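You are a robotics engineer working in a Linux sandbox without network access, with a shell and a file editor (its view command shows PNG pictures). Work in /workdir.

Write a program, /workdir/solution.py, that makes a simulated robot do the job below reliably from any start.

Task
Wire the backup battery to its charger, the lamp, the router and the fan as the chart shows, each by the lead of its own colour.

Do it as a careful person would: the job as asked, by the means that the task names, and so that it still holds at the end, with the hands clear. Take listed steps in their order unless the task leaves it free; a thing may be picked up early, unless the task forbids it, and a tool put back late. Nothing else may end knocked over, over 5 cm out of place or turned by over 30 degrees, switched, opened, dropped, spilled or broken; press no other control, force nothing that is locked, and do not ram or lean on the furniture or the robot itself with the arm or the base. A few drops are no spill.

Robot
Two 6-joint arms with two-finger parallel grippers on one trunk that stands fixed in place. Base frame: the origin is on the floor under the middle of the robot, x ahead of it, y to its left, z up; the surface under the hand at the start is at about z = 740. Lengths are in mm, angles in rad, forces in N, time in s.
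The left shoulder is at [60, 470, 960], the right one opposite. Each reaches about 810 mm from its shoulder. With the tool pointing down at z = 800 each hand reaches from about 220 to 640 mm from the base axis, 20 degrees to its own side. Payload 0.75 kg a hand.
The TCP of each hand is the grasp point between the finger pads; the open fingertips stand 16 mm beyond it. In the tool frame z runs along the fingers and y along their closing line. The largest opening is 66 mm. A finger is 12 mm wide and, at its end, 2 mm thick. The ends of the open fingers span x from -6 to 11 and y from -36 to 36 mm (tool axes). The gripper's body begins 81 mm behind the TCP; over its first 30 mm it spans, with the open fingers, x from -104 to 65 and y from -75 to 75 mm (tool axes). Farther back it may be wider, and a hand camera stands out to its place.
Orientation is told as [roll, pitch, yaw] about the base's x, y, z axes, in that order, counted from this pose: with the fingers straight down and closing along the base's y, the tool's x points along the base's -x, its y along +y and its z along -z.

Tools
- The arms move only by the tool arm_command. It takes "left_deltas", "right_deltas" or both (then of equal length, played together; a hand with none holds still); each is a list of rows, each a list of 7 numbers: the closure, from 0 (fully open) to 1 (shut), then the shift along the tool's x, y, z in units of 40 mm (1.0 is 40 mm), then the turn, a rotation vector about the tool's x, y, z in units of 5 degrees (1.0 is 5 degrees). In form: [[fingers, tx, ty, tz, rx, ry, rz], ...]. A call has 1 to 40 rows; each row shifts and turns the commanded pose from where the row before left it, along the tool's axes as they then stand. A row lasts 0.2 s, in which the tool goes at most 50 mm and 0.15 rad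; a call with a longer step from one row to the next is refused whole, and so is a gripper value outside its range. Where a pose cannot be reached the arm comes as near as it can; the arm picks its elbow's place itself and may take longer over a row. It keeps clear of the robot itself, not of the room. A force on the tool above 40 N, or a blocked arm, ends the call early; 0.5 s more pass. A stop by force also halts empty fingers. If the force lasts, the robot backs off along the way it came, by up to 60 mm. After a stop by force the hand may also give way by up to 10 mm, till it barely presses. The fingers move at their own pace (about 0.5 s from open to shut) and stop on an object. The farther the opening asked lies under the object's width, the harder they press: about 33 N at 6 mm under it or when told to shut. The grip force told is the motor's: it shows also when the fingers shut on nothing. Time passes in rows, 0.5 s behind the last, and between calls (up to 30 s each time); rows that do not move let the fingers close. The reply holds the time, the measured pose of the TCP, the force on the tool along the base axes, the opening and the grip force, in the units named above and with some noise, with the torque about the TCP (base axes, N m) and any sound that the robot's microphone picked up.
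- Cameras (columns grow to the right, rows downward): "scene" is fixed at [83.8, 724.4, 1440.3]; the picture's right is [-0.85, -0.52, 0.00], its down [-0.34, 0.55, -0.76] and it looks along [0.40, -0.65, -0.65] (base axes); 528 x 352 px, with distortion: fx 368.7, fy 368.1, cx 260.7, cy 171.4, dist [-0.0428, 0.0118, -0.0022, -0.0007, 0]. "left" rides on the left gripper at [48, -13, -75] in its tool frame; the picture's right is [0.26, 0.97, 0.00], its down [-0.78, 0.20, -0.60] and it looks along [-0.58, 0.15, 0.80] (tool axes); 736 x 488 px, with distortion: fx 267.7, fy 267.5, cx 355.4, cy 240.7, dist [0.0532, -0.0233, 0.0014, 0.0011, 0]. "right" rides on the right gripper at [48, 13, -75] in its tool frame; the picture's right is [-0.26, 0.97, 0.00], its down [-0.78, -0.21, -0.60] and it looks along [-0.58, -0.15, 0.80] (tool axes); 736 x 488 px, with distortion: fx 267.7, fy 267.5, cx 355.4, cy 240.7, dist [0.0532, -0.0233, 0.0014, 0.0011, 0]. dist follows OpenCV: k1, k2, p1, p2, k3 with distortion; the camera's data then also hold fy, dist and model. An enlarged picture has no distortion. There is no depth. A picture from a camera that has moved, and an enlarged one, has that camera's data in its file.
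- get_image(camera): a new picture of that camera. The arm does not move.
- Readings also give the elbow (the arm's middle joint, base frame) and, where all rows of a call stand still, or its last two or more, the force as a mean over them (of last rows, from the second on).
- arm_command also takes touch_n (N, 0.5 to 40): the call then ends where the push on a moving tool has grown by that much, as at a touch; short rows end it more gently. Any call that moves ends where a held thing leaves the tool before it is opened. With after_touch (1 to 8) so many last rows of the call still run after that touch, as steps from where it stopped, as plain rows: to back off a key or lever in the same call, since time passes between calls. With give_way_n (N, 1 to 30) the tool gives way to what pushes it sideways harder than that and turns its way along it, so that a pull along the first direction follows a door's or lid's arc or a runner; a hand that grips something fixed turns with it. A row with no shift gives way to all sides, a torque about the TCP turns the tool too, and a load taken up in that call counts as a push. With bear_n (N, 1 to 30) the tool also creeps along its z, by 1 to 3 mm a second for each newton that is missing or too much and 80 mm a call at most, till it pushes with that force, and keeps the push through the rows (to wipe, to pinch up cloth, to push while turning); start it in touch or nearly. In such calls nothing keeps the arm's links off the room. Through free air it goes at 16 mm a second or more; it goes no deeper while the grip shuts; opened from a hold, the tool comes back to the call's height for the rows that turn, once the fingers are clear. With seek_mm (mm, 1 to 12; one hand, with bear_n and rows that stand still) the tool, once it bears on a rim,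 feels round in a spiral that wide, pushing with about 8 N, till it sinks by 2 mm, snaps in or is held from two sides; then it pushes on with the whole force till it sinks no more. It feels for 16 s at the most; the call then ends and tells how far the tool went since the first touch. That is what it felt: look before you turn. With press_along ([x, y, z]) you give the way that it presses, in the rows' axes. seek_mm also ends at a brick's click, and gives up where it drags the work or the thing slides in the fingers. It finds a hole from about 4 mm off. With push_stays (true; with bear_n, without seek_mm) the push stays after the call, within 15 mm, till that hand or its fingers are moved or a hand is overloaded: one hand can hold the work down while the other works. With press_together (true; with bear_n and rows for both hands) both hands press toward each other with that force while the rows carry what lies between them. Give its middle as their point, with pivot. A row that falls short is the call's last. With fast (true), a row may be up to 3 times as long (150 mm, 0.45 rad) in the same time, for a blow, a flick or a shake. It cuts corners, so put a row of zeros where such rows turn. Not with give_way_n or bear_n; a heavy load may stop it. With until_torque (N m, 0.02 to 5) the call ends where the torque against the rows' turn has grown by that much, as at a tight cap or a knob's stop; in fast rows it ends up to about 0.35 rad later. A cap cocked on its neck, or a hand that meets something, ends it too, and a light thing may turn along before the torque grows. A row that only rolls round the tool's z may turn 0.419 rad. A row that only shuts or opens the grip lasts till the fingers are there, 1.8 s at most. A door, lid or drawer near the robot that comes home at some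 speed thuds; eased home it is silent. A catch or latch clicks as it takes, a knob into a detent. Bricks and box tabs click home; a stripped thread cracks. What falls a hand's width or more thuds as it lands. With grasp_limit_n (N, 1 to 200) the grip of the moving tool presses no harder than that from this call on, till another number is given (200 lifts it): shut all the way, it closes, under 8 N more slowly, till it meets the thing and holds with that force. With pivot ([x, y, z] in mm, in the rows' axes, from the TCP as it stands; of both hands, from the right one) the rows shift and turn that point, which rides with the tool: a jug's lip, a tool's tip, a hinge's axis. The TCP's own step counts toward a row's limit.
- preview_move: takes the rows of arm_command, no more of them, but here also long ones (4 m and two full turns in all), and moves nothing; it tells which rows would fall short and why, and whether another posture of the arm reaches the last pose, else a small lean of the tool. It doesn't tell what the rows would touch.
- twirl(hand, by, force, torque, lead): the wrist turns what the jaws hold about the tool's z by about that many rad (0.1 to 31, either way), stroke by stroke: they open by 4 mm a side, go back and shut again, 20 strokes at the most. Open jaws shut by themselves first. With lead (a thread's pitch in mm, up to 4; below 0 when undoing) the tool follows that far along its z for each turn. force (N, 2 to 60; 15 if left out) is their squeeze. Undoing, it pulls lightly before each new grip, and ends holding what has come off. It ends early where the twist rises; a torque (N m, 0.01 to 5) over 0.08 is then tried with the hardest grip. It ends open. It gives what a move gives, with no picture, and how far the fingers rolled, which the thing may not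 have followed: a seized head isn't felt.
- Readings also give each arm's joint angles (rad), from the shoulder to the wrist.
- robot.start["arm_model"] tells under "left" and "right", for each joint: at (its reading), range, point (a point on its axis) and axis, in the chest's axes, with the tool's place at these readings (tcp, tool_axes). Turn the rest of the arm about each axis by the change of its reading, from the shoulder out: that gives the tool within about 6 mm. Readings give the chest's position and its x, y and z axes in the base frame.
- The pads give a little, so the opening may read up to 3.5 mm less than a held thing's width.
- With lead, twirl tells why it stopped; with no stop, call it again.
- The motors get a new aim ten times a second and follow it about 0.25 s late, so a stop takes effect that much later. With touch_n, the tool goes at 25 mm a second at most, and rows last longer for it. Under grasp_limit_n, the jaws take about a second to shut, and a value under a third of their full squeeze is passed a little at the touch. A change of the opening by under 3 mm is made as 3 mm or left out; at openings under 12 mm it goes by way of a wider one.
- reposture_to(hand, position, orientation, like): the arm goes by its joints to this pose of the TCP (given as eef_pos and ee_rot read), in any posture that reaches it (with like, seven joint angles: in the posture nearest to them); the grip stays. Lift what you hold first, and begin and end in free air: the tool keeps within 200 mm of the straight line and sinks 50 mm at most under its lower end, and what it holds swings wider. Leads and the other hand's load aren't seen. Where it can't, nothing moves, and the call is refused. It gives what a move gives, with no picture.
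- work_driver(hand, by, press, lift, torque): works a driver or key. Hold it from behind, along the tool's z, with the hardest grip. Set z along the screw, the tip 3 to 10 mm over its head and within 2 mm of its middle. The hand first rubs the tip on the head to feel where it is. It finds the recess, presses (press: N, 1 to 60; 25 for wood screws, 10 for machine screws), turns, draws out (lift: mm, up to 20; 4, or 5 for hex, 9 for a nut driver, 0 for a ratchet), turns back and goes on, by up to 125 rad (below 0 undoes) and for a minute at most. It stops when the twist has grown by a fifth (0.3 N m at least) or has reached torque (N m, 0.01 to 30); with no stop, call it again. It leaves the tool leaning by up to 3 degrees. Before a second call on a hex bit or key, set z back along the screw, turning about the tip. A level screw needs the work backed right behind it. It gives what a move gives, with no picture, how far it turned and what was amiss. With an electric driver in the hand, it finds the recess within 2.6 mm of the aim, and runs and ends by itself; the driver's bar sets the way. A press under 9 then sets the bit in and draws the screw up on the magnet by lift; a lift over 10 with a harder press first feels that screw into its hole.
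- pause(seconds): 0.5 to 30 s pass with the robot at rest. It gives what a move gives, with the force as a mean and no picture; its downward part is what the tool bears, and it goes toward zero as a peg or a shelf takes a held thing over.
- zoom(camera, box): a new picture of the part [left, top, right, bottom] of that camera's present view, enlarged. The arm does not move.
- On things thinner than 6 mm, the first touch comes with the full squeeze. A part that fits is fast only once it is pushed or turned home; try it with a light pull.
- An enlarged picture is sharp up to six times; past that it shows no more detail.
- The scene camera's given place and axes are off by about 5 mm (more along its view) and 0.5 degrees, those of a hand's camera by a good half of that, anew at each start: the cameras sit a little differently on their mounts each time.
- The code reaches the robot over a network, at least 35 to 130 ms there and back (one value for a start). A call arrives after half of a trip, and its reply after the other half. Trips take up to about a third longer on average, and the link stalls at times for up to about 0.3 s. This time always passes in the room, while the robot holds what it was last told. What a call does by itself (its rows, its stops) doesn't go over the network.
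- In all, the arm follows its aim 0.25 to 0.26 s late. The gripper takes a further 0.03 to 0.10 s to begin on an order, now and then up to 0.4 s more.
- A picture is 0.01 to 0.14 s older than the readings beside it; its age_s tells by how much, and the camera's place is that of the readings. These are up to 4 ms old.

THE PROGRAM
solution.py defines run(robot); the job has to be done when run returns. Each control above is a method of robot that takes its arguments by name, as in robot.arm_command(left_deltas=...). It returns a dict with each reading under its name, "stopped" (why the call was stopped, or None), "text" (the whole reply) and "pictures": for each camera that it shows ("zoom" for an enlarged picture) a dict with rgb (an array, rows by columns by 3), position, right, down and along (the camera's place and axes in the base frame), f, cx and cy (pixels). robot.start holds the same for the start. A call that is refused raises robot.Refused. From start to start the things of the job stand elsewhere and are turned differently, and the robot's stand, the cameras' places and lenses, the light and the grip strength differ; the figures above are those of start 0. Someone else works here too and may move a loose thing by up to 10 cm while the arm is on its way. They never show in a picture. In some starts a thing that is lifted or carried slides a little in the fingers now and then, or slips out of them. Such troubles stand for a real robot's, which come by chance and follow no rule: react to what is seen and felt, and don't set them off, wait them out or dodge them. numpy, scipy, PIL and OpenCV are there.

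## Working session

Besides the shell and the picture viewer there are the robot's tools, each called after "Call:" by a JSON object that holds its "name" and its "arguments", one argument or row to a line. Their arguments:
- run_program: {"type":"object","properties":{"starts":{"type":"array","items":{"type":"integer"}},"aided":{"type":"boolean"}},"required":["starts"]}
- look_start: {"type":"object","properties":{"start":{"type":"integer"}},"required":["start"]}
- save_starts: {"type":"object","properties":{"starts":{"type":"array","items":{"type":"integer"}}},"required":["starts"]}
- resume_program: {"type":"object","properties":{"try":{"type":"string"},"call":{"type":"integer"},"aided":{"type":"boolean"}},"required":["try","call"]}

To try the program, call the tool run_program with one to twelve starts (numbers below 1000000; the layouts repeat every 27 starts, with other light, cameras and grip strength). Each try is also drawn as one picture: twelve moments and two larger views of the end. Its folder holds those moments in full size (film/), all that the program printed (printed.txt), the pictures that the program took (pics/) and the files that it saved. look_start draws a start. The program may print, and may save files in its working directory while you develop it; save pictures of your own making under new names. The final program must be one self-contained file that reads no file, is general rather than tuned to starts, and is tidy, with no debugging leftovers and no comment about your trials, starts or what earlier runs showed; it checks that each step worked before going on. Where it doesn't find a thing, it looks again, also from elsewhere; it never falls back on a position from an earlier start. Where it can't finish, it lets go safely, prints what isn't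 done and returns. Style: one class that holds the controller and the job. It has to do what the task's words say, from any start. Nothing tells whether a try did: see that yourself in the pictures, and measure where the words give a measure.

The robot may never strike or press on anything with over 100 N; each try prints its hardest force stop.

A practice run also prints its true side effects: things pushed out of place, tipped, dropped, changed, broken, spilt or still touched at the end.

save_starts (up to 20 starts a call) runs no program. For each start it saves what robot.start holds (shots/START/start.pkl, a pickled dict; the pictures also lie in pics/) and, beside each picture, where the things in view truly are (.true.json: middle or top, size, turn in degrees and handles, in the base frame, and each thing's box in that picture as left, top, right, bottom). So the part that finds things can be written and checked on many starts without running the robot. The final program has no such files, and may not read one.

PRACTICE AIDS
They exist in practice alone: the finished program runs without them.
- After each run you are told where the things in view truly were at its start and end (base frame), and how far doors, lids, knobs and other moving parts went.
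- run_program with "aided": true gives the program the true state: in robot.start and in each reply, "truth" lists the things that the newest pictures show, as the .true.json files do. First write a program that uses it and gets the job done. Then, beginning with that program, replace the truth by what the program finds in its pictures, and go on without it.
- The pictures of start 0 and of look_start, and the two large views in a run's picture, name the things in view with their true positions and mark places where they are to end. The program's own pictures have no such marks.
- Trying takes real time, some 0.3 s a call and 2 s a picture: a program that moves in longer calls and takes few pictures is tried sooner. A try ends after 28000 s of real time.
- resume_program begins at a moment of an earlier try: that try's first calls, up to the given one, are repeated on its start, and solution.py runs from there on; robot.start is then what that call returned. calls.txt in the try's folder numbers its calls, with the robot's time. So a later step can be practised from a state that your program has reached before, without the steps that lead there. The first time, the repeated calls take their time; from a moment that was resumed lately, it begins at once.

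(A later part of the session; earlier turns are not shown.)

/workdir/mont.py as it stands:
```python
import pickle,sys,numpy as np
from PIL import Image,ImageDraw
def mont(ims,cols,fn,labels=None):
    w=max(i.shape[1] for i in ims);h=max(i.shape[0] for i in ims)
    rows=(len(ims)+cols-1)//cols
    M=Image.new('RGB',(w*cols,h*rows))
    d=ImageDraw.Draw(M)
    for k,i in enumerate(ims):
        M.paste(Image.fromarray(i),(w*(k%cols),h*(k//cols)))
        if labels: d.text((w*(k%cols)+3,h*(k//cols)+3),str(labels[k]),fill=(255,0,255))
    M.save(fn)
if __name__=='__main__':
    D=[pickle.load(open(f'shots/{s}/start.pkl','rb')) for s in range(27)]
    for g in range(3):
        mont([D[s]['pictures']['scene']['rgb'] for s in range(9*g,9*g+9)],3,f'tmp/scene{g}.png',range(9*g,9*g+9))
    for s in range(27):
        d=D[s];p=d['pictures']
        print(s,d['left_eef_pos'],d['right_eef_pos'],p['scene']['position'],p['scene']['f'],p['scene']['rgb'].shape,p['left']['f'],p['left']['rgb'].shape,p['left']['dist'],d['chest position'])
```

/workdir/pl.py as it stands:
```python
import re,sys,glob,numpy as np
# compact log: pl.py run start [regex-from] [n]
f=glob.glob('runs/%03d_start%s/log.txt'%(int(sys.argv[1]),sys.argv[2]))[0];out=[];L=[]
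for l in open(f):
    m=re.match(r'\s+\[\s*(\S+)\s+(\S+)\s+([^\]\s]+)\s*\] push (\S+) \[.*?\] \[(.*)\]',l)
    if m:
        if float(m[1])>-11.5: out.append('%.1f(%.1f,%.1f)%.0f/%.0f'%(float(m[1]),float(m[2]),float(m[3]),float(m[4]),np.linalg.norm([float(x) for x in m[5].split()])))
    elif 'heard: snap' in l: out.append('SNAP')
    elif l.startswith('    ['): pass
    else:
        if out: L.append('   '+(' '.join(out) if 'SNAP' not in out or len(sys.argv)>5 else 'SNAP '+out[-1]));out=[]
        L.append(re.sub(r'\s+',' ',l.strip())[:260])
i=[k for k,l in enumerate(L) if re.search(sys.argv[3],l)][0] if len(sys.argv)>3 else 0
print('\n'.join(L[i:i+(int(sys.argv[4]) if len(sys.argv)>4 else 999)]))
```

```bash
cd /workdir && cat src/dev.py; cat mo.py ov.py ed.py; python pl.py 24 25 '== 0' 70
```

```text
# ---- dev recorder
import pickle, time, sys, os
np.set_printoptions(precision=2, suppress=True, linewidth=220)
VIEWS=[]
_look=Wiring.look
def look(self,arm,*a,**k):
    v=_look(self,arm,*a,**k);v.marks=[];v.who=sys._getframe(1).f_code.co_name;v.hand=arm.hand;v.t=self.reply['t'];v.tool=self.tool(arm);v.done=set(self.done);v.sockets=None if self.board is None else [self.socket(k) for k in range(8)];VIEWS.append(v);return v
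Wiring.look=look
_fp=fit_plug
def fit_plug(view,*a,**k):
    r=_fp(view,*a,**k)
    if r and hasattr(view,'marks'): view.marks.append((plug_outline(view,r.front,r.axis)[0],r.match));view.fp=(a,k)
    return r
_fr=fit_ring
def fit_ring(view,*a,**k):
    r=_fr(view,*a,**k)
    if r and hasattr(view,'marks') and (r.rim>.7 or view.who!='survey'): view.marks.append((project(view,r.centre+np.r_[spokes(r.normal,36)*RING,spokes(r.normal,12)*HOLE]),r.rim));view.fr=(a,k)
    return r
fit_ring=fit_ring
_note=Wiring.note
def note(self,reply):
    _note(self,reply)
    for l in reply['text'].split('\n'):
        if not l.startswith(('t:','left_','right_','chest','left joints','right joints','stops so')): print('   >> t=%.0f'%reply['t'],l[:200])
Wiring.note=note
CALLS=[]
_send=Wiring.send
def send(self,arm,aims,*a,**k):
    q0,a0=arm.q,arm.aim;r=_send(self,arm,aims,*a,**k);f=sys._getframe(1);who=[]
    while f and len(who)<4: who.append(f.f_code.co_name);f=f.f_back
    h=arm.hand;R=self.reply
    CALLS.append(dict(hand=h,t=R['t'],who=who,q0=q0,a0=a0,q=arm.q,aim=aims[-1],ran=r,F=np.array(R[h+'_wrist_force']),T=np.array(R[h+'_wrist_torque']),J=forward(arm,arm.q).J,p=self.tool(arm).p,lag=arm.lag.copy(),snap='heard: snap' in R['text'],open=R[h+'_opening']))
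    return r
Wiring.send=send
def dump():
    os.makedirs('ov',exist_ok=True)
    for i,v in enumerate(VIEWS):
        im=v.rgb.clip(0,255).astype(np.uint8);v.rgb=cv2.imencode('.jpg',im,[cv2.IMWRITE_JPEG_QUALITY,97,cv2.IMWRITE_JPEG_SAMPLING_FACTOR,cv2.IMWRITE_JPEG_SAMPLING_FACTOR_444])[1]
        for P,m in v.marks:
            if m>.55 or v.f>400:
                for u in P: cv2.circle(im,tuple(int(x) for x in np.clip(u,-1e4,1e4).round()),1 if v.f>400 else 0,(0,255,0) if m>.7 else (255,0,255),-1)
        cv2.imwrite('ov/%03d_%s_%s_%d.jpg'%(i,v.who,v.hand[0],v.t),im[::-1,::-1,::-1],[cv2.IMWRITE_JPEG_QUALITY,92])
    pickle.dump(VIEWS,open('views.pkl','wb'));pickle.dump(CALLS,open('calls.pkl','wb'))
def log(*a,**k):
    print(*[y for x in a for y in (x if isinstance(x,tuple) else [x])],**k)
_hp=held_plug
def held_plug(view,*a):
    r=_hp(view,*a);view.hp=a;view.marks=[(plug_outline(view,r.front,r.axis)[0],r.match)] if r else [];return r
_run=run
def run(robot):
    import io,contextlib
    f=io.StringIO()
    try:
        with contextlib.redirect_stdout(f): _run(robot)
    finally:
        open('log.txt','w').write(f.getvalue());dump()
        print('\n'.join(l[:70] for l in f.getvalue().split('\n') if l.startswith(('The','DONE','Not','All')) or ('>>' in l and 'snap' not in l)))
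# mo.py run start:i,j,k ...
from mont import *
import glob,sys
F=[glob.glob('runs/%03d_start%s/ov/%03d_*'%(int(sys.argv[1]),a.split(':')[0],int(i)))[0] for a in sys.argv[2:] for i in a.split(':')[1].split(',')]
c=3 if len(F)>4 else 2;W=540 if c==3 else 736
mont([np.array(Image.open(f).resize((W,W*2//3),Image.LANCZOS)) for f in F],c,'tmp/a.png',[f[5:] for f in F])
import sys,glob,re
from mont import *
run=sorted(glob.glob('runs/%03d_start%s'%(int(sys.argv[1].split('_')[0]),sys.argv[1].split('_')[1] if '_' in sys.argv[1] else '*')))[0]
F=sorted(glob.glob(run+'/ov/*.jpg'));s=sys.argv[2]
if re.match(r'^[-\d:]+$',s) and ':' in s: F=eval('F['+s+']')
elif re.match(r'^[-\d,]+$',s): F=[F[int(i)] for i in s.split(',')]
else: F=[f for f in F if re.search(s,f.split('/')[-1])]
cols=int(sys.argv[3]) if len(sys.argv)>3 else 3;W=min(736,1500//cols)
mont([np.array(Image.open(f).resize((W,W*2//3),Image.LANCZOS)) for f in F],cols,'tmp/a.png',[f.split('/')[-1][:-4] for f in F]);print(len(F))
def sub(f,pairs):
    f='src/'+f+'.py';s=open(f).read()
    for a,b in pairs:
        assert s.count(a)==1,(f,a,s.count(a))
        s=s.replace(a,b)
    open(f,'w').write(s)
def method(f,name,text):
    """replace a def (function or method) by text"""
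    import re
    f='src/'+f+'.py';s=open(f).read()
    m=re.search(r'^( *)def %s\(.*\n(?:(?:\1 +.*)?\n)*'%name,s,re.M);old=m[0].rstrip('\n')
    open(f,'w').write(s.replace(old,text.strip('\n')))
== 0 red left t 77.0 [469.51 309.53 745.91] [ 0.99 -0.15 -0.01] 0.35 9.9 [ 0.43 0.32 2.07 -0.23 0.42 0.48]
hover [469.17 307.76 747.21] moved [-0.31 -1.64 1.21] 1.0
down [1.85 1.47 0.11 0.02 0.1 ]
cross 0 [ 1.86 -1.11 0.1 ] skew 0.0
grip 11.5 33.0
held [-11.16 1.11 16.29] change [-2.78 1.11 0.9 ] [ 1. 0.01 -0.03] 0.97
entry 1.1 0.0 [ 0.46 0.47 1.82 -0.27 0.51 0.58]
held [-11.1 1.12 16.2 ] change [-0.09 0.01 0.06] [ 1. 0. -0.] 0.97
ring [0.13 0.48 0.42] 1.0 0.32
   SNAP -0.8(-0.1,0.2)6/30
== 2 red left t 141.8 [421.31 0.52 746.37] [ 0.99 -0.16 -0.01] 0.55 2.4 [ 1.09 0.75 1.34 -0.62 0.8 1.31]
hover [421.13 1.82 747.21] moved [-0.2 1.21 0.89] 0.99
down [ 0.11 1.14 0. -0. -0.02]
cross 0 [ 0.36 -1.19 -0.02] skew 0.0
grip 11.5 33.4
held [-11.28 1.12 21.03] change [-1.41 1.12 0.92] [ 1. 0.01 -0.02] 0.95
entry 1.3 -0.3 [ 0.91 0.77 1.36 -0.52 0.46 1.3 ]
held [-11.27 1.11 21.09] change [ 0.03 -0.01 -0.05] [ 1. -0. 0.] 0.91
ring [ 1.32 0.76 -0.45] 1.0 0.69
   SNAP -2.2(-0.4,0.8)14/32
>> t=202 stopped in row 4 (left hand): the force on the tool passed its limit at 40 N (the readings are from after the stop); the commanded pose is now the measured one
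   -2.3(-0.2,0.9)13/6
== 1 yellow left t 214.2 [549.24 267.47 746.17] [ 0.98 -0.17 -0.01] 0.55 7.4 [ 0.46 0.48 1.86 -0.51 0.31 0.73]
hover [547.51 267.45 747.29] moved [-1.7 0.15 1.04] 0.98
down [ 3.94 2.1 1.48 -0.32 -0.32 -0.34]
cross 0 [ 2.15 -0.58 -0.34] skew 0.0
grip 11.5 32.8
held [-9.57 0.82 20.3 ] change [-3.25 0.82 0.66] [ 1. 0. -0.06] 0.75
The yellow lead: another lead is caught in the fingers.
== 3 yellow left t 263.4 [512.51 80.19 746.92] [ 0.98 -0.21 0. ] 0.55 11.4 [ 0.83 0.69 1.45 -0.56 0.61 1.02]
hover [512.62 80.99 747.5 ] moved [0.11 0.8 0.66] 0.97
down [ 2.53 0.53 -0.08 0.02 -0.08]
cross [-101. -97.] 0 [ 1.07 -1.85 -0.08] skew 0.0
grip 11.5 32.6
held [-9.8 1.1 20.97] change [-2.7 1.1 0.21] [ 1. 0.01 -0.02] 0.86
entry 3.0 -0.4 [ 0.95 0.86 1.19 -0.45 0.46 1.31]
held [-9.74 1.11 20.93] change [-0.08 0.01 -0. ] [1. 0. 0.] 0.95
ring [ 0.47 0.61 -0.08] 1.0 0.68
   -11.3(-0.3,-0.2)0/21 -10.7(-0.8,-0.3)1/14 -9.8(-0.5,0.4)3/7 -9.5(-0.6,-0.0)4/28 -7.9(-0.1,0.1)6/26 -7.3(-0.3,-0.1)6/29 -7.0(-0.3,-0.0)8/10 -6.5(-0.2,-0.1)10/29 -5.8(-0.6,-0.3)12/16 -5.4(-0.6,-0.7)14/38 -5.3(-0.7,-0.8)16/33
>> t=322 stopped in row 3 (left hand): the force on the tool passed its limit at 40 N (the readings are from after the stop); the commanded pose is now the measured one
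   -5.3(-0.5,-0.8)18/4
>> t=324 stopped in row 3 (left hand): the force on the tool passed its limit at 40 N (the readings are from after the stop); the commanded pose is now the measured one
   -4.9(-0.8,-1.3)23/10
>> t=325 stopped in row 3 (left hand): the force on the tool passed its limit at 40 N (the readings are from after the stop); the commanded pose is now the measured one
   -4.9(-0.8,-1.3)28/9
>> t=326 stopped in row 3 (left hand): the force on the tool passed its limit at 40 N (the readings are from after the stop); the commanded pose is now the measured one
   -3.9(-0.4,-0.9)34/11
>> miss 3 namespace(home=False, inside=np.True_, firm=True)
seen 3 0.97 5.6
seen 3 0.96 5.3
grip 4.8 33.3
   -7.1(0.3,-1.1)0/18 -7.3(0.3,-1.8)2/17 -7.3(0.3,-2.0)5/14 -7.2(0.2,-2.1)7/10 -7.1(0.4,-2.2)9/18 -7.1(0.3,-2.3)12/16 -7.0(0.3,-2.3)14/22 -7.0(-0.1,-2.2)16/30 -7.0(-0.4,-2.3)19/27 -6.9(-0.2,-2.2)21/27 -6.7(0.1,-2.1)23/29 -6.7(0.4,-2.0)26/32 -4.2(-0.0,-0.5)28/27
>> pushed 3 namespace(home=False, inside=np.True_, firm=np.False_)
seen 1 None
seen 1 None
seen 1 None
seen 3 0.97 6.2
seen 3 0.96 6.2
grip 0.0 26.0
The yellow lead: the fingers missed their grip.
seen 1 None
seen 1 None
seen 1 None
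seen 3 0.94 6.1
seen 3 0.96 6.1
grip 0.0 25.4
The yellow lead: the fingers missed their grip.
seen 1 None
seen 1 None
seen 1 None
```

```bash
cd /workdir && ls runs/024_start25/ov | sed -n 28,60p | tr '\n' ' '; ls runs/024_start25
```

```text
027_search_l_214.jpg 028_hover_l_222.jpg 029_measure_l_244.jpg 030_search_l_260.jpg 031_search_l_263.jpg 032_hover_l_271.jpg 033_measure_l_288.jpg 034_measure_l_291.jpg 035_sight_socket_l_294.jpg 036_seat_l_327.jpg 037_gap_at_r_342.jpg 038_gap_at_r_344.jpg 039_push_home_r_375.jpg 040_search_l_388.jpg 041_search_l_390.jpg 042_search_l_393.jpg 043_search_r_400.jpg 044_search_r_403.jpg 045_search_r_406.jpg 046_search_l_412.jpg 047_search_l_414.jpg 048_search_l_417.jpg 049_search_r_422.jpg 050_search_r_425.jpg 051_search_r_428.jpg 052_gap_at_l_434.jpg 053_gap_at_l_436.jpg 054_gap_at_l_438.jpg 055_gap_at_r_447.jpg 056_gap_at_r_449.jpg 057_search_l_473.jpg 058_search_l_476.jpg 059_search_l_479.jpg calls.pkl
calls.txt
film
film.png
log.txt
ov
pics
printed.txt
solution.py
views.pkl
```

```bash
cd /workdir && python mo.py 24 25:27,29,31,35,36,37,39,40,41,55,56,52
```

```text
(no output)
```

View /workdir/tmp/a.png

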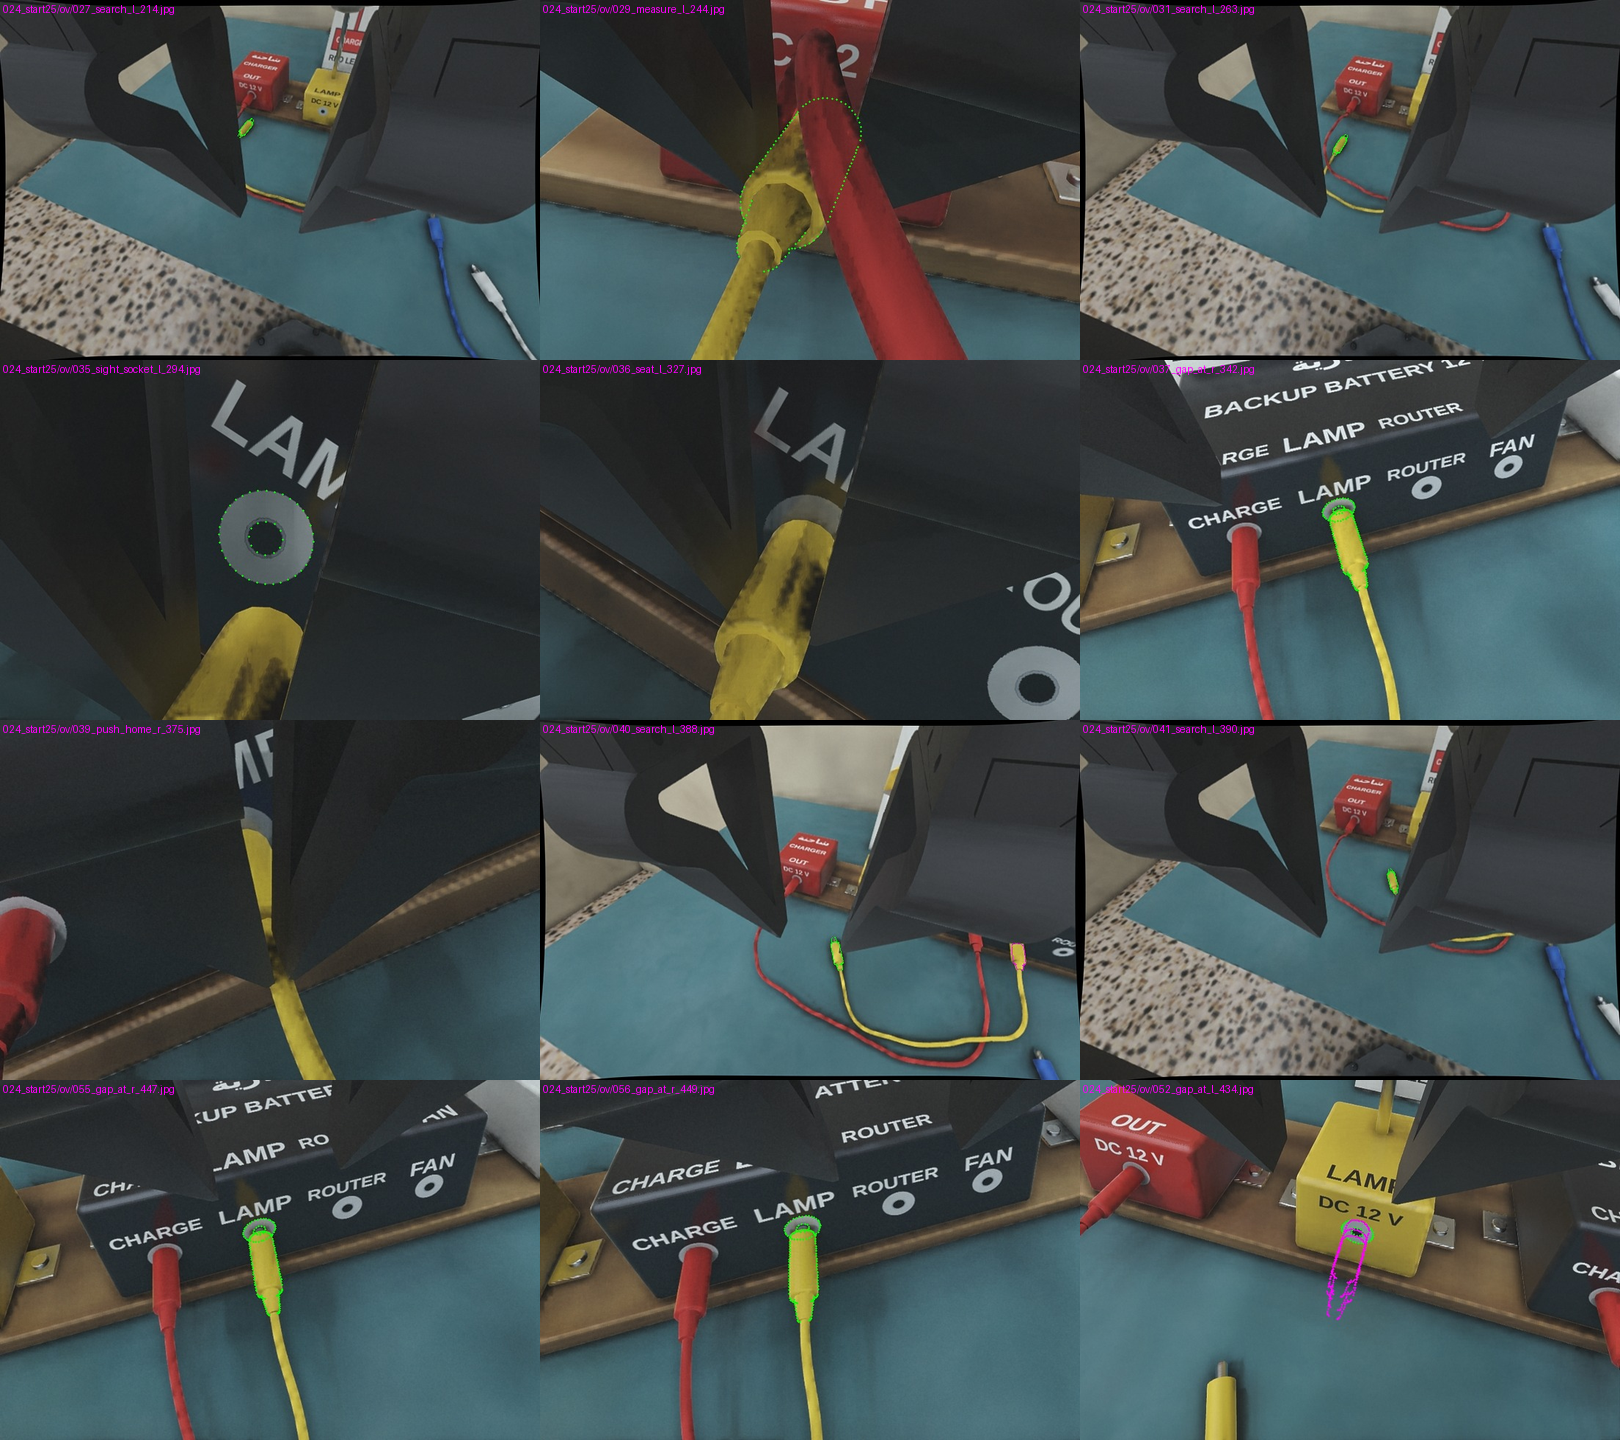

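```bash
cd /workdir && for d in runs/01[6-9]_* runs/02*; do r=$(echo $d | sed 's/runs\/0*\([0-9]*\)_start.*/\1/'); s=$(echo $d | sed 's/.*start//'); [ -f $d/log.txt ] && python pl.py $r $s 2>/dev/null | grep -v 'stopped in row' | grep -B1 -A5 -E '>> miss|>> pushed' | grep -E '^   |miss|pushed' | cut -c1-330 | sed "s/^/$r.$s /"; done | head -70; grep -c 'heard: snap' runs/02*/log.txt | awk -F: '{s+=$2} END {print s}'
```

```text
17.0    -11.3(-0.2,-0.4)0/11 -10.4(-0.9,-1.2)0/12 -10.2(-0.8,-1.1)1/16 -10.2(-0.7,-1.1)4/16 -10.0(-0.7,-0.9)6/19 -9.6(-0.4,-0.7)8/24 -9.4(-0.2,-0.7)10/26 -9.2(-0.3,-0.6)12/31
17.0 >> miss 1
17.0    SNAP -1.2(0.2,-0.1)14/35
17.1    -5.8(0.3,0.4)25/11
17.1 >> miss 2
17.1 >> miss 0
17.1    SNAP 0.6(-0.1,-0.5)12/23
17.1    -11.0(3.1,0.8)4/12 -10.9(3.3,0.9)4/15 -10.8(3.2,0.9)7/21 -10.1(3.7,0.8)9/24 -9.2(4.2,1.0)10/23
17.1 >> miss 5
17.1    SNAP -0.5(0.4,0.4)12/32
17.10    -11.1(0.1,-0.7)0/16 -11.0(0.2,-0.8)1/16 -10.8(0.4,-0.7)2/16 -10.1(0.5,-0.3)3/16 -9.7(0.7,-0.5)5/19 -9.7(0.7,-0.6)7/17 -8.9(0.6,-0.2)9/16 -8.6(0.3,-0.2)10/19 -7.7(0.5,0.2)12/22 -7.7(0.6,0.3)14/20 -7.6(0.5,0.2)16/24 -7.4(0.5,0.2)18/18 -7.4(0.6,0.2)21/24 -6.3(0.9,0.2)23/21 -6.3(1.0,0.2)24/19 -6.3(1.0,0.1)27/21 -6.1(1.1,0.2)29/20
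17.10 >> miss 4
17.10    -11.0(0.4,-0.2)0/15 -10.6(0.9,-0.6)1/16 -9.9(1.3,-0.4)3/10 -9.4(1.4,-0.2)4/19 -9.4(1.4,-0.3)6/14 -9.4(1.4,-0.3)9/11 -7.5(0.6,0.8)11/10 -7.5(0.6,0.7)11/15 -7.3(0.6,0.7)14/16 -7.0(0.7,0.9)16/14 -7.0(0.6,0.9)18/14 -6.9(0.8,0.7)20/15 -6.7(0.8,0.7)22/17 -6.7(0.7,0.8)25/16 -6.0(0.8,1.1)27/18 -5.9(0.9,1.0)28/20 -5.6(0.9,1.0)31/20
17.10 >> miss 4
17.3 >> miss 1
17.3    SNAP 0.1(-0.2,-0.3)15/29
20.1    -6.7(0.4,0.2)16/13
20.1 >> miss 2
20.1    -11.5(0.0,-0.6)0/15 -10.8(-0.9,-0.8)1/15 -10.8(-0.9,-0.9)1/18 -10.8(-0.9,-0.8)3/5 -10.7(-1.0,-0.9)6/7 -10.6(-1.0,-0.9)8/12 -10.6(-1.0,-0.9)10/20 -10.4(-0.8,-0.5)13/20
20.1 >> miss 2
20.1    SNAP -2.3(-0.3,0.8)22/34
20.1    -10.9(6.2,-2.1)0/30 -9.4(6.0,-2.1)0/33
20.1 >> miss 1
20.1    SNAP 0.2(-1.5,0.3)13/30
20.10    -2.9(-1.0,-1.9)21/8
20.10 >> miss 3
21.10    -11.1(-0.3,-0.8)0/17 -10.5(-0.1,-0.6)1/13 -10.3(-0.1,-0.6)1/18 -10.1(-0.2,-0.6)3/23 -10.1(-0.1,-0.6)5/20 -9.9(-0.3,-0.4)8/21 -9.6(-0.2,-0.2)10/22
21.10 >> miss 3
21.10    SNAP -0.9(-0.2,-0.1)17/39
21.11    -10.2(0.4,-0.1)0/9 -9.2(0.1,-0.3)0/12 -8.2(-0.3,-0.7)2/14 -8.2(-0.2,-1.0)3/18 -7.6(-0.2,-1.2)5/15 -7.3(-0.2,-1.0)7/17 -6.5(-0.3,-0.6)9/20 -6.0(-0.3,-0.4)10/20 -4.5(-0.5,0.4)12/22 -4.4(-0.3,0.1)13/29 -4.1(-0.3,-0.1)15/30 -2.3(-0.8,0.8)17/30 -0.8(-0.8,1.4)18/30 0.9(-0.6,1.2)18/28 3.3(-0.9,1.9)18/29
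21.11 >> miss 0
23.14    4.3(4.9,-0.8)21/4
23.14 >> pushed 6 namespace(home=False, inside=np.True_, firm=np.False_)
23.14    -2.5(3.0,-0.9)32/5
23.14 >> pushed 6 namespace(home=False, inside=np.True_, firm=np.True_)
23.14 The blue lead: the fingers missed their grip.
23.23    -10.5(0.4,0.0)1/9 -10.4(0.6,-0.2)1/16 -10.0(0.7,-0.5)3/19 -10.1(0.7,-0.6)5/17 -10.0(0.8,-0.7)8/18 -10.0(0.8,-0.7)10/25
23.23 >> miss 4 namespace(home=False, inside=np.False_, firm=np.False_)
23.23    SNAP -2.2(0.3,0.6)18/34
23.24    -4.3(1.6,-2.7)31/3
23.24 >> pushed 0 namespace(home=False, inside=np.True_, firm=np.True_)
23.24    -4.1(-0.0,-3.1)34/5
23.24 >> pushed 0 namespace(home=False, inside=np.True_, firm=np.True_)
24.25    -3.9(-0.4,-0.9)34/11
24.25 >> miss 3 namespace(home=False, inside=np.True_, firm=True)
24.25    -7.1(0.3,-1.1)0/18 -7.3(0.3,-1.8)2/17 -7.3(0.3,-2.0)5/14 -7.2(0.2,-2.1)7/10 -7.1(0.4,-2.2)9/18 -7.1(0.3,-2.3)12/16 -7.0(0.3,-2.3)14/22 -7.0(-0.1,-2.2)16/30 -7.0(-0.4,-2.3)19/27 -6.9(-0.2,-2.2)21/27 -6.7(0.1,-2.1)23/29 -6.7(0.4,-2.0)26/32 -4.2(-0.0,-0.5)28/27
24.25 >> pushed 3 namespace(home=False, inside=np.True_, firm=np.False_)
24.26    -11.1(-0.3,-0.5)0/15 -10.9(-0.2,-0.5)0/15 -10.2(0.3,-0.3)1/17 -9.6(0.7,-0.5)3/21 -9.5(0.8,-0.6)4/17 -9.4(0.9,-0.6)7/14 -9.2(0.8,-0.8)9/14 -9.2(0.9,-0.9)11/16
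24.26 >> miss 5 namespace(home=False, inside=np.False_, firm=np.False_)
24.26    SNAP -0.9(-0.1,0.2)16/35
242
```

```bash
cd /workdir && python pl.py 24 14 'blue' 45 | cut -c1-200; diff <(sed -n '/def seat/,/def lay_down/p' bak/src_022/e_job.py) /dev/null | cut -c3- | head -70
```

```text
== 5 blue right t 470.5 [384.37 25.54 746.69] [ 0.97 0.23 -0. ] 0.55 6.8 [ 1.16 0.75 1.34 -0.62 0.81 1.32]
hover [382.99 25.2 747.55] moved [-1.41 -0.22 0.95] 0.98
down [ 3.97 1.08 0.43 -0.22 -0.1 -0.28]
cross 0 [ 0.09 3.7 -0.28] skew -0.0
grip 11.5 32.4
held [-10.96 1.27 20.25] change [-2.08 1.27 1.42] [ 1. -0. -0.01] 0.91
entry 0.3 0.1 [ 0.95 0.62 1.63 -0.74 0.61 1.54]
held [-10.7 1.14 21.42] change [ 0.4 -0.13 -1.13] [ 1. -0. 0.] 0.95
ring [ 0.03 0.09 -0.01] 1.0 0.75
   SNAP -1.1(-0.1,0.1)11/22
haul cost 11.566825289612295
haul right t 545.1 [ 480.54 -274.72 745.79] [-0.41 -0.91 0.02] [ 380.43 -208.03 758.07] [ 253.06 -234.14 766.07] [ 0.61 0.55 1.64 0.17 1.15 -2.55]
down [ 2.08 -0.01 0.15 -0.74]
grip 0.0 30.8
The blue lead: the fingers missed their grip.
haul cost 10.39411781882371
haul right t 586.3 [ 481.12 -274.48 745.69] [-0.4 -0.91 0.02] [ 387.49 -209.19 755.84] [ 279.46 -188.32 763.84] [0.67 0.45 1.79 0. 0.89 0.75]
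down [ 2.48 0.54 -0.22 -0.42 -0.21]
grip 0.0 30.9
The blue lead: the fingers missed their grip.
haul cost 14.337319681341171
haul right t 621.6 [ 480.25 -275.07 746.16] [-0.4 -0.91 0.02] [ 380.43 -202.02 758.07] [ 253.06 -228.15 766.07] [ 0.62 0.56 1.62 0.17 1.16 -2.55]
down [ 1.03 -0.42 -0.64 -0.63]
grip 0.0 33.2
The blue lead: the fingers missed their grip.
haul cost 12.757558739195067
haul right t 661.0 [ 480.87 -274.4 745.85] [-0.41 -0.91 0.02] [ 371.43 -200.07 758.07] [ 263.55 -178.52 766.07] [ 0.63 0.53 1.67 0.2 1.12 -2.45]
down [ 0.88 -0.47 -0.59 -0.75]
grip 0.7 32.8
The blue lead: the fingers missed their grip.
haul cost 10.27672012752199
haul right t 701.3 [ 480.99 -274.72 745.86] [-0.4 -0.91 0.01] [ 383.46 -203.43 755.84] [ 275.43 -182.37 763.84] [0.69 0.46 1.79 0. 0.9 0.86]
down [ 1.56 -0.19 -0.2 -0.29]
grip 0.0 33.0
The blue lead: the fingers missed their grip.
haul cost 14.287545665872303
haul right t 733.8 [ 480.41 -274.81 745.95] [-0.4 -0.92 0.02] [ 379.43 -197.06 758.07] [ 252.06 -223.16 766.07] [ 0.63 0.56 1.63 0.19 1.15 -2.48]
down [ 0.58 0.2 -0.49 -0.53 -0.5 ]
grip 0.4 33.5
The blue lead: the fingers missed their grip.
haul cost 12.482198003686271
haul right t 774.6 [ 480.6 -274.35 745.64] [-0.41 -0.91 0.02] [ 383.47 -198.4 755.84] [ 275.42 -177.41 763.84] [0.7 0.46 1.78 0. 0.9 0.86]
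down [ 1.15 -0.05 -0.05 -0.13]
grip 0.0 32.1
The blue lead: the fingers missed their grip.
27d0
    def seat(self, arm, hold, number):
        """Carries a held plug to a socket, pushes it home and lets go of it."""
        for aside, up in ((0, 0), (0, 0), (0, 0.9), (0, -0.9), (0.8, 0), (-0.8, 0)):
            entry = self.plan_entry(arm, hold, number, arm.q + arm.offsets)
            log('entry', round(entry.cost, 1), round(entry.roll, 1), entry.q)
            if entry.cost == np.inf:
                raise Trouble("the socket cannot be reached with this grip")
            self.travel(arm, entry.q)
            hold = self.measure(arm, hold)
            mouth = self.sight_socket(arm, hold, number, entry.roll)
            if self.press_in(arm, hold, mouth + [0, aside, up], entry.roll):
                self.done.add(number)
                self.let_go(arm)
                log(end='', file=self.look(arm, mouth, 2) and None)
                return
            log('>> miss', number, file=self.look(arm, mouth, 3) and None)
            self.back_off(arm)
        raise Trouble("the plug does not go in")

    def let_go(self, arm):
        """Opens the fingers a little and draws them away."""
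        self.relax(arm)
        self.grip(arm, 28)
        tool = self.tool(arm)
        self.shift(arm, tool.p - tool.R[:, 2] * 40, tool.R)

    def lay_down(self, arm, number):
```

```bash
cd /workdir && ls runs/024_start14/ov | grep -E 'haul' | head -8 | tr '\n' ' '; python pl.py 24 14 'haul right t 774' 200 | grep -E '^haul right|^haul left|^grip|^==|The|seen' | cut -c1-160; F=$(ls runs/024_start14/ov | grep haul | head -4 | cut -c1-3 | tr '\n' ',' | sed 's/,$//'); python mo.py 24 14:$F
```

```text
053_haul_r_540.jpg 054_haul_r_543.jpg 055_haul_r_545.jpg 057_haul_r_581.jpg 058_haul_r_584.jpg 059_haul_r_586.jpg 061_haul_r_617.jpg 062_haul_r_619.jpg haul right t 774.6 [ 480.6 -274.35 745.64] [-0.41 -0.91 0.02] [ 383.47 -198.4 755.84] [ 275.42 -177.41 763.84] [0.7 0.46 1.78 0. 0.9 0.86]
grip 0.0 32.1
The blue lead: the fingers missed their grip.
seen 6 1.0 0.5
seen 5 1.0 0.5
seen 4 1.0 0.6
seen 3 1.0 0.2
seen 2 1.0 0.3
seen 1 1.0 -0.0
seen 0 1.0 0.3
haul right t 833.8 [ 480.82 -275.33 746.3 ] [-0.4 -0.92 0. ] [ 374.42 -198.1 758.07] [ 266.54 -176.53 766.07] [ 0.62 0.53 1.67 0.21 1.12 -2.4 ]
grip 0.7 32.3
The blue lead: the fingers missed their grip.
haul right t 873.5 [ 480.54 -274.99 746.15] [-0.4 -0.92 0.02] [ 385.43 -195.06 758.07] [ 255.41 -195.39 766.07] [ 0.62 0.57 1.59 0.18 1.17 -2.48]
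grip 0.0 33.4
The blue lead: the fingers missed their grip.
haul right t 913.1 [ 480.52 -273.71 745.73] [-0.43 -0.9 0.03] [ 383.45 -195.51 755.84] [ 275.4 -174.43 763.84] [0.7 0.47 1.77 0. 0.91 0.91]
grip 0.0 32.6
The blue lead: the fingers missed their grip.
haul right t 946.4 [ 480.99 -274.56 746.28] [-0.41 -0.91 0.01] [ 373.4 -194.71 755.84] [ 271.77 -152.61 763.84] [0.72 0.45 1.8 0. 0.89 1.01]
grip 0.4 32.8
The blue lead: the fingers missed their grip.
haul right t 980.6 [ 480.3 -274.53 746.09] [-0.42 -0.91 0.01] [ 387.43 -193.06 758.07] [ 257.41 -193.39 766.07] [ 0.62 0.58 1.58 0.19 1.17 -2.46]
grip 0.4 33.2
The blue lead: the fingers missed their grip.
haul right t 1020.3 [ 479.35 -274.42 746.31] [-0.43 -0.9 0.01] [ 367.41 -190.12 758.07] [ 259.54 -168.54 766.07] [ 0.64 0.53 1.68 0.22 1.1 -2.33]
grip 1.1 33.0
== 7 blue right t 1057.7 [ 420.34 -246.06 745.52] [ 0.17 -0.98 0.03] 0.65 4.6 [ 0.83 0.74 1.41 -0.5 1.44 2.41]
grip 11.5 32.8
seen 7 0.94 -0.1
seen 6 0.99 0.5
seen 5 1.0 0.5
seen 4 1.0 0.5
seen 3 0.99 0.2
seen 2 1.0 0.3
seen 1 1.0 0.1
seen 0 1.0 0.3
```

View /workdir/tmp/a.png

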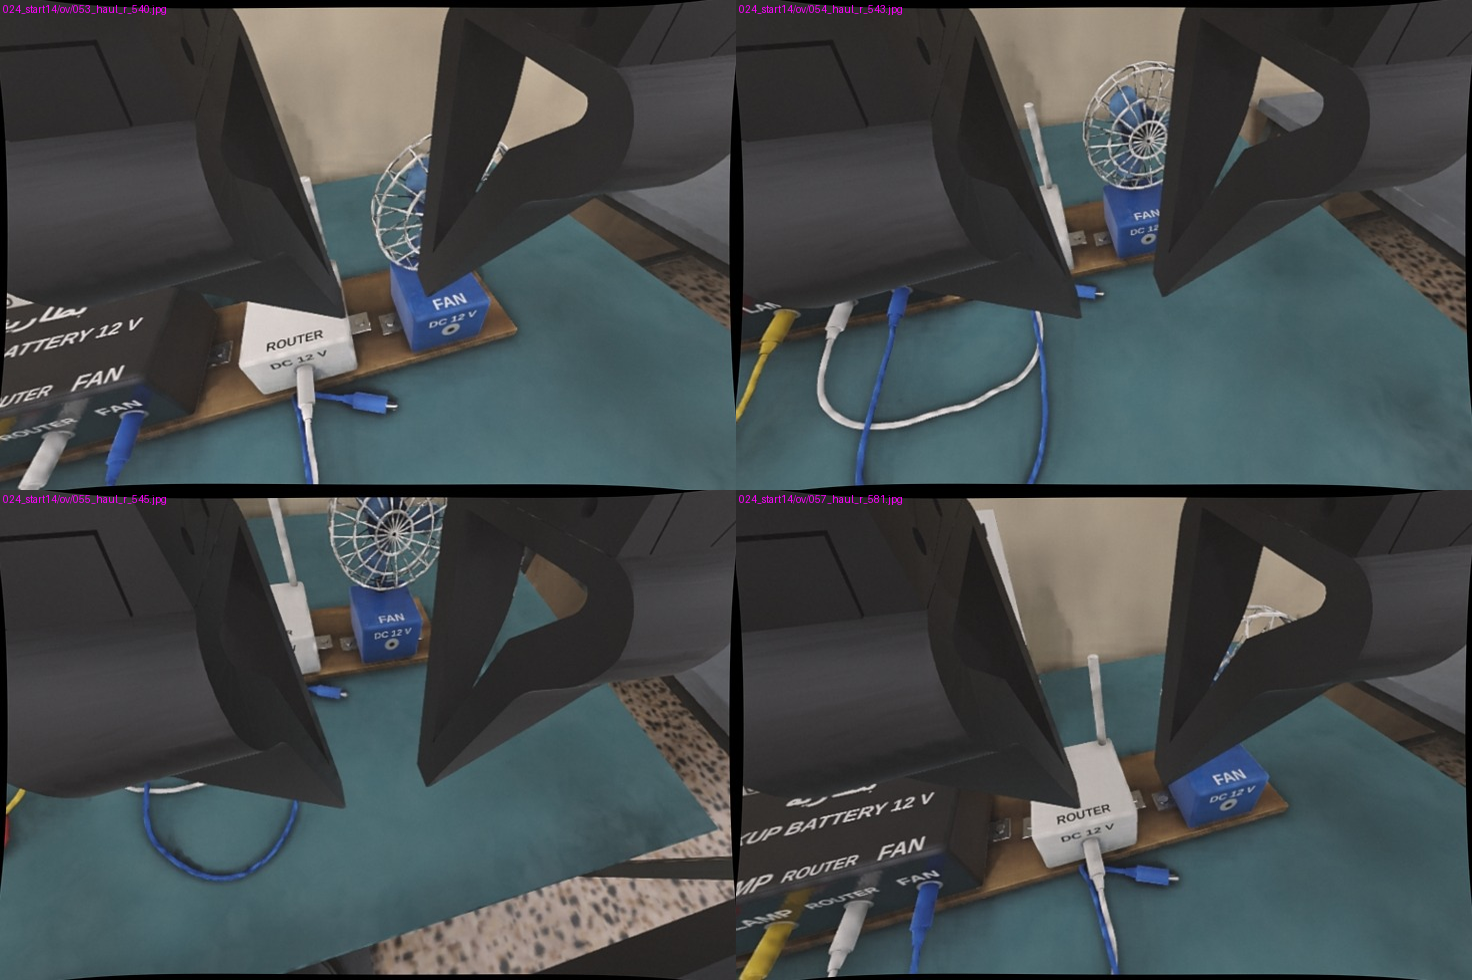

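```bash
cd /workdir && python pl.py 21 11 '== 0' 26 1| cut -c1-260; echo; python pl.py 20 10 '== 3' 30 1 | grep -v 'stopped in' | cut -c1-260; sed -n '/def take_from_socket/,/^$/p;/def back_off/,/^$/p' bak/src_022/e_job.py
```

```text
== 0 red left t 75.4 [406.83 381.56 745.95] [ 0.97 0.24 -0.01] 0.55 1.0 [ 0.49 0.15 2.47 -1.3 0.37 1.94]
hover [405.22 379.16 749.5 ] moved [-1.67 -2.15 3.4 ] 0.96
down [ 2.11 0.48 -1.12]
cross 0 [ 0.67 -0.48 -1.12]
grip 11.5 28.0
held [-12.4 0.96 20.83] change [-0.55 0.96 1.68] [ 1. 0. -0.] 0.95
entry 0.2 0.2 [ 0.55 0.28 2.27 -1.19 0.46 1.54]
held [-12.28 0.98 20.64] change [-0.2 0.02 0.1 ] [ 1. 0. -0.] 0.98
ring [-0.76 0.29 1.05] 1.0 0.46
   -10.2(0.4,-0.1)0/9 -9.2(0.1,-0.3)0/12 -8.2(-0.3,-0.7)2/14 -8.2(-0.2,-1.0)3/18 -7.6(-0.2,-1.2)5/15 -7.3(-0.2,-1.0)7/17 -6.5(-0.3,-0.6)9/20 -6.0(-0.3,-0.4)10/20 -4.5(-0.5,0.4)12/22 -4.4(-0.3,0.1)13/29 -4.1(-0.3,-0.1)15/30 -2.3(-0.8,0.8)17/30 -0.8(-0.8,1.4)18/
>> miss 0
>> t=143 stopped in row 15 (left hand): the held thing left the tool; the commanded pose is now the measured one
The red lead: stopped in row 15 (left hand): the held thing left the tool; the commanded pose is now the measured one.
seen 0 [(0.97, 4.0)]
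seen 2 []
== 0 red left t 197.6 [509.73 342.78 785.57] [ 1. -0.05 0.02] 0.35 1.0 [ 0.33 0.3 1.93 -0.17 0.58 0.4 ]
grip 11.8 28.0
>> t=214 stopped in row 14 (left hand): the held thing left the tool; the commanded pose is now the measured one
The red lead: stopped in row 14 (left hand): the held thing left the tool; the commanded pose is now the measured one.
seen 0 [(0.89, 5.1), (0.95, 5.4), (0.98, 5.0)]
seen 2 []
== 0 red left t 273.5 [508.69 342.76 785.41] [1. 0.01 0.03] 0.35 1.0 [ 0.34 0.3 1.93 -0.21 0.59 0.51]
grip 11.8 28.0
held [-14.51 1.04 19.39] change [ 1.42 1.04 -0.87] [ 1. -0. -0.01] 0.93
entry 0.4 0.0 [ 0.4 0.25 2.19 -0.35 0.39 0.7 ]
held [-14.39 1.1 19.29] change [-0.15 0.06 0.06] [ 1. 0. -0.01] 0.92

== 3 yellow left t 221.1 [328.47 31.16 746.22] [ 0.81 -0.59 -0.01] 0.45 0.9 [ 1.12 0.52 1.81 -0.48 0.45 0.89]
hover [328.82 32.39 746.34] [ 0.81 -0.59 -0.01] moved [0.34 1.22 0.1 ] 0.97
grip 11.6 32.8 -3.0 [ 1.04 -0.43 -0.15]
held [-11.36 1.03 19.62] change [-1.62 1.03 0.03] [ 1. 0.01 -0.01] 1.0
entry 0.8 -0.2 [ 0.93 0.68 1.57 -0.47 0.48 1.25]
held [-11.28 1. 19.48] change [-0.14 -0.03 0.09] [ 1. -0. -0.] 1.0
ring [ 0.25 1.31 -0.6 ] 1.0 0.61
   -11.3(-0.1,-0.8)0/16 -11.1(-0.5,-0.7)1/18 -10.3(-0.4,-0.3)2/18 -10.2(-0.5,-0.2)2/19 -9.3(-0.4,0.4)4/13 -9.0(-0.6,0.5)5/23 -7.3(-0.6,0.6)8/17 -7.3(-0.6,0.6)8/26 -6.6(-0.4,0.5)10/30 -6.1(-0.7,-0.0)12/35 -6.0(-0.6,-0.4)14/34 -5.7(-0.7,-0.7)16/31 -5.0(-0.9,-1.0
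   -2.9(-1.0,-1.9)21/8
>> miss 3
entry 0.8 -0.2 [ 0.93 0.68 1.57 -0.48 0.48 1.26]
held [-8.28 0.89 22.76] change [-1.2 -0.1 -4.27] [ 0.98 -0.01 -0.19] 0.91
ring [ 2.17 2.68 -0.98] 0.11 0.08
The yellow lead: the socket cannot be made out.
== 3 yellow left t 303.1 [441.21 83.05 746.14] [ 0.99 0.1 -0. ] 0.65 1.2 [ 1.04 0.68 1.58 -0.88 0.79 1.75]
hover [440.43 83.95 746.56] [0.99 0.11 0. ] moved [-0.76 0.81 0.36] 0.96
grip 11.4 33.3 0.0 [ 2.44 -0.83 4.39]
held [-5.5 0.26 25.99] change [-3.61 0.26 -4.4 ] [ 1. -0.03 -0.02] 0.91
entry 0.3 -0.1 [ 1.03 0.7 1.58 -0.96 0.6 1.75]
held [-5.47 0.26 25.93] change [-0.06 -0. 0.03] [1. 0. 0.] 0.93
ring [ 0.19 1.12 -0.73] 0.86 0.68
   -11.0(-0.5,0.1)1/15 -10.0(-1.1,-0.1)2/18 -9.9(-1.2,-0.1)3/17 -9.6(-1.2,-0.1)5/15 -9.1(-1.6,0.2)7/23 -7.7(-1.2,0.3)9/14 -7.5(-1.2,0.2)10/24 -7.3(-1.0,0.2)12/26 -6.3(-1.4,0.2)14/16 -6.2(-1.5,-0.3)15/29 -5.9(-1.5,-0.5)18/32 -5.8(-1.4,-0.7)20/33 -5.0(-1.3,-1.0)
== 1 yellow left t 373.1 [453.82 208.81 746.53] [ 0.99 -0.12 -0.01] 0.55 1.9 [ 0.74 0.42 2.05 2.15 -0.37 -1.64]
hover [453.77 209.08 746.66] [ 0.99 -0.12 -0. ] moved [-0.04 0.31 0.07] 0.9
grip 11.6 33.0 -3.0 [ 0.97 -0.31 0.33]
held [-10.75 0.97 22.03] change [-1.34 0.97 -0.2 ] [ 1. 0. -0.01] 0.95
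entry 1.4 0.6 [ 0.9 0.66 1.78 2.11 -0.99 -1.79]
held [-10.71 0.98 21.95] change [-0.08 0. 0.04] [1. 0. 0.] 0.93
ring [-1.46 1.25 0.78] 1.0 0.46
    def take_from_socket(self, arm, hold, plug):
        """Draws out a plug that is only part of the way in."""
        p, R = carrying(hold, plug.front, self.board[3])
        self.shift(arm, p + UP * 20, R)
        self.shift(arm, p - UP, R, 3)
        self.close_on_plug(arm)
        self.back_off(arm)

    def back_off(self, arm):
        tool = self.tool(arm)
        self.shift(arm, tool.p - heading(self.board[3]) * 30, tool.R, 3, free=False)
```

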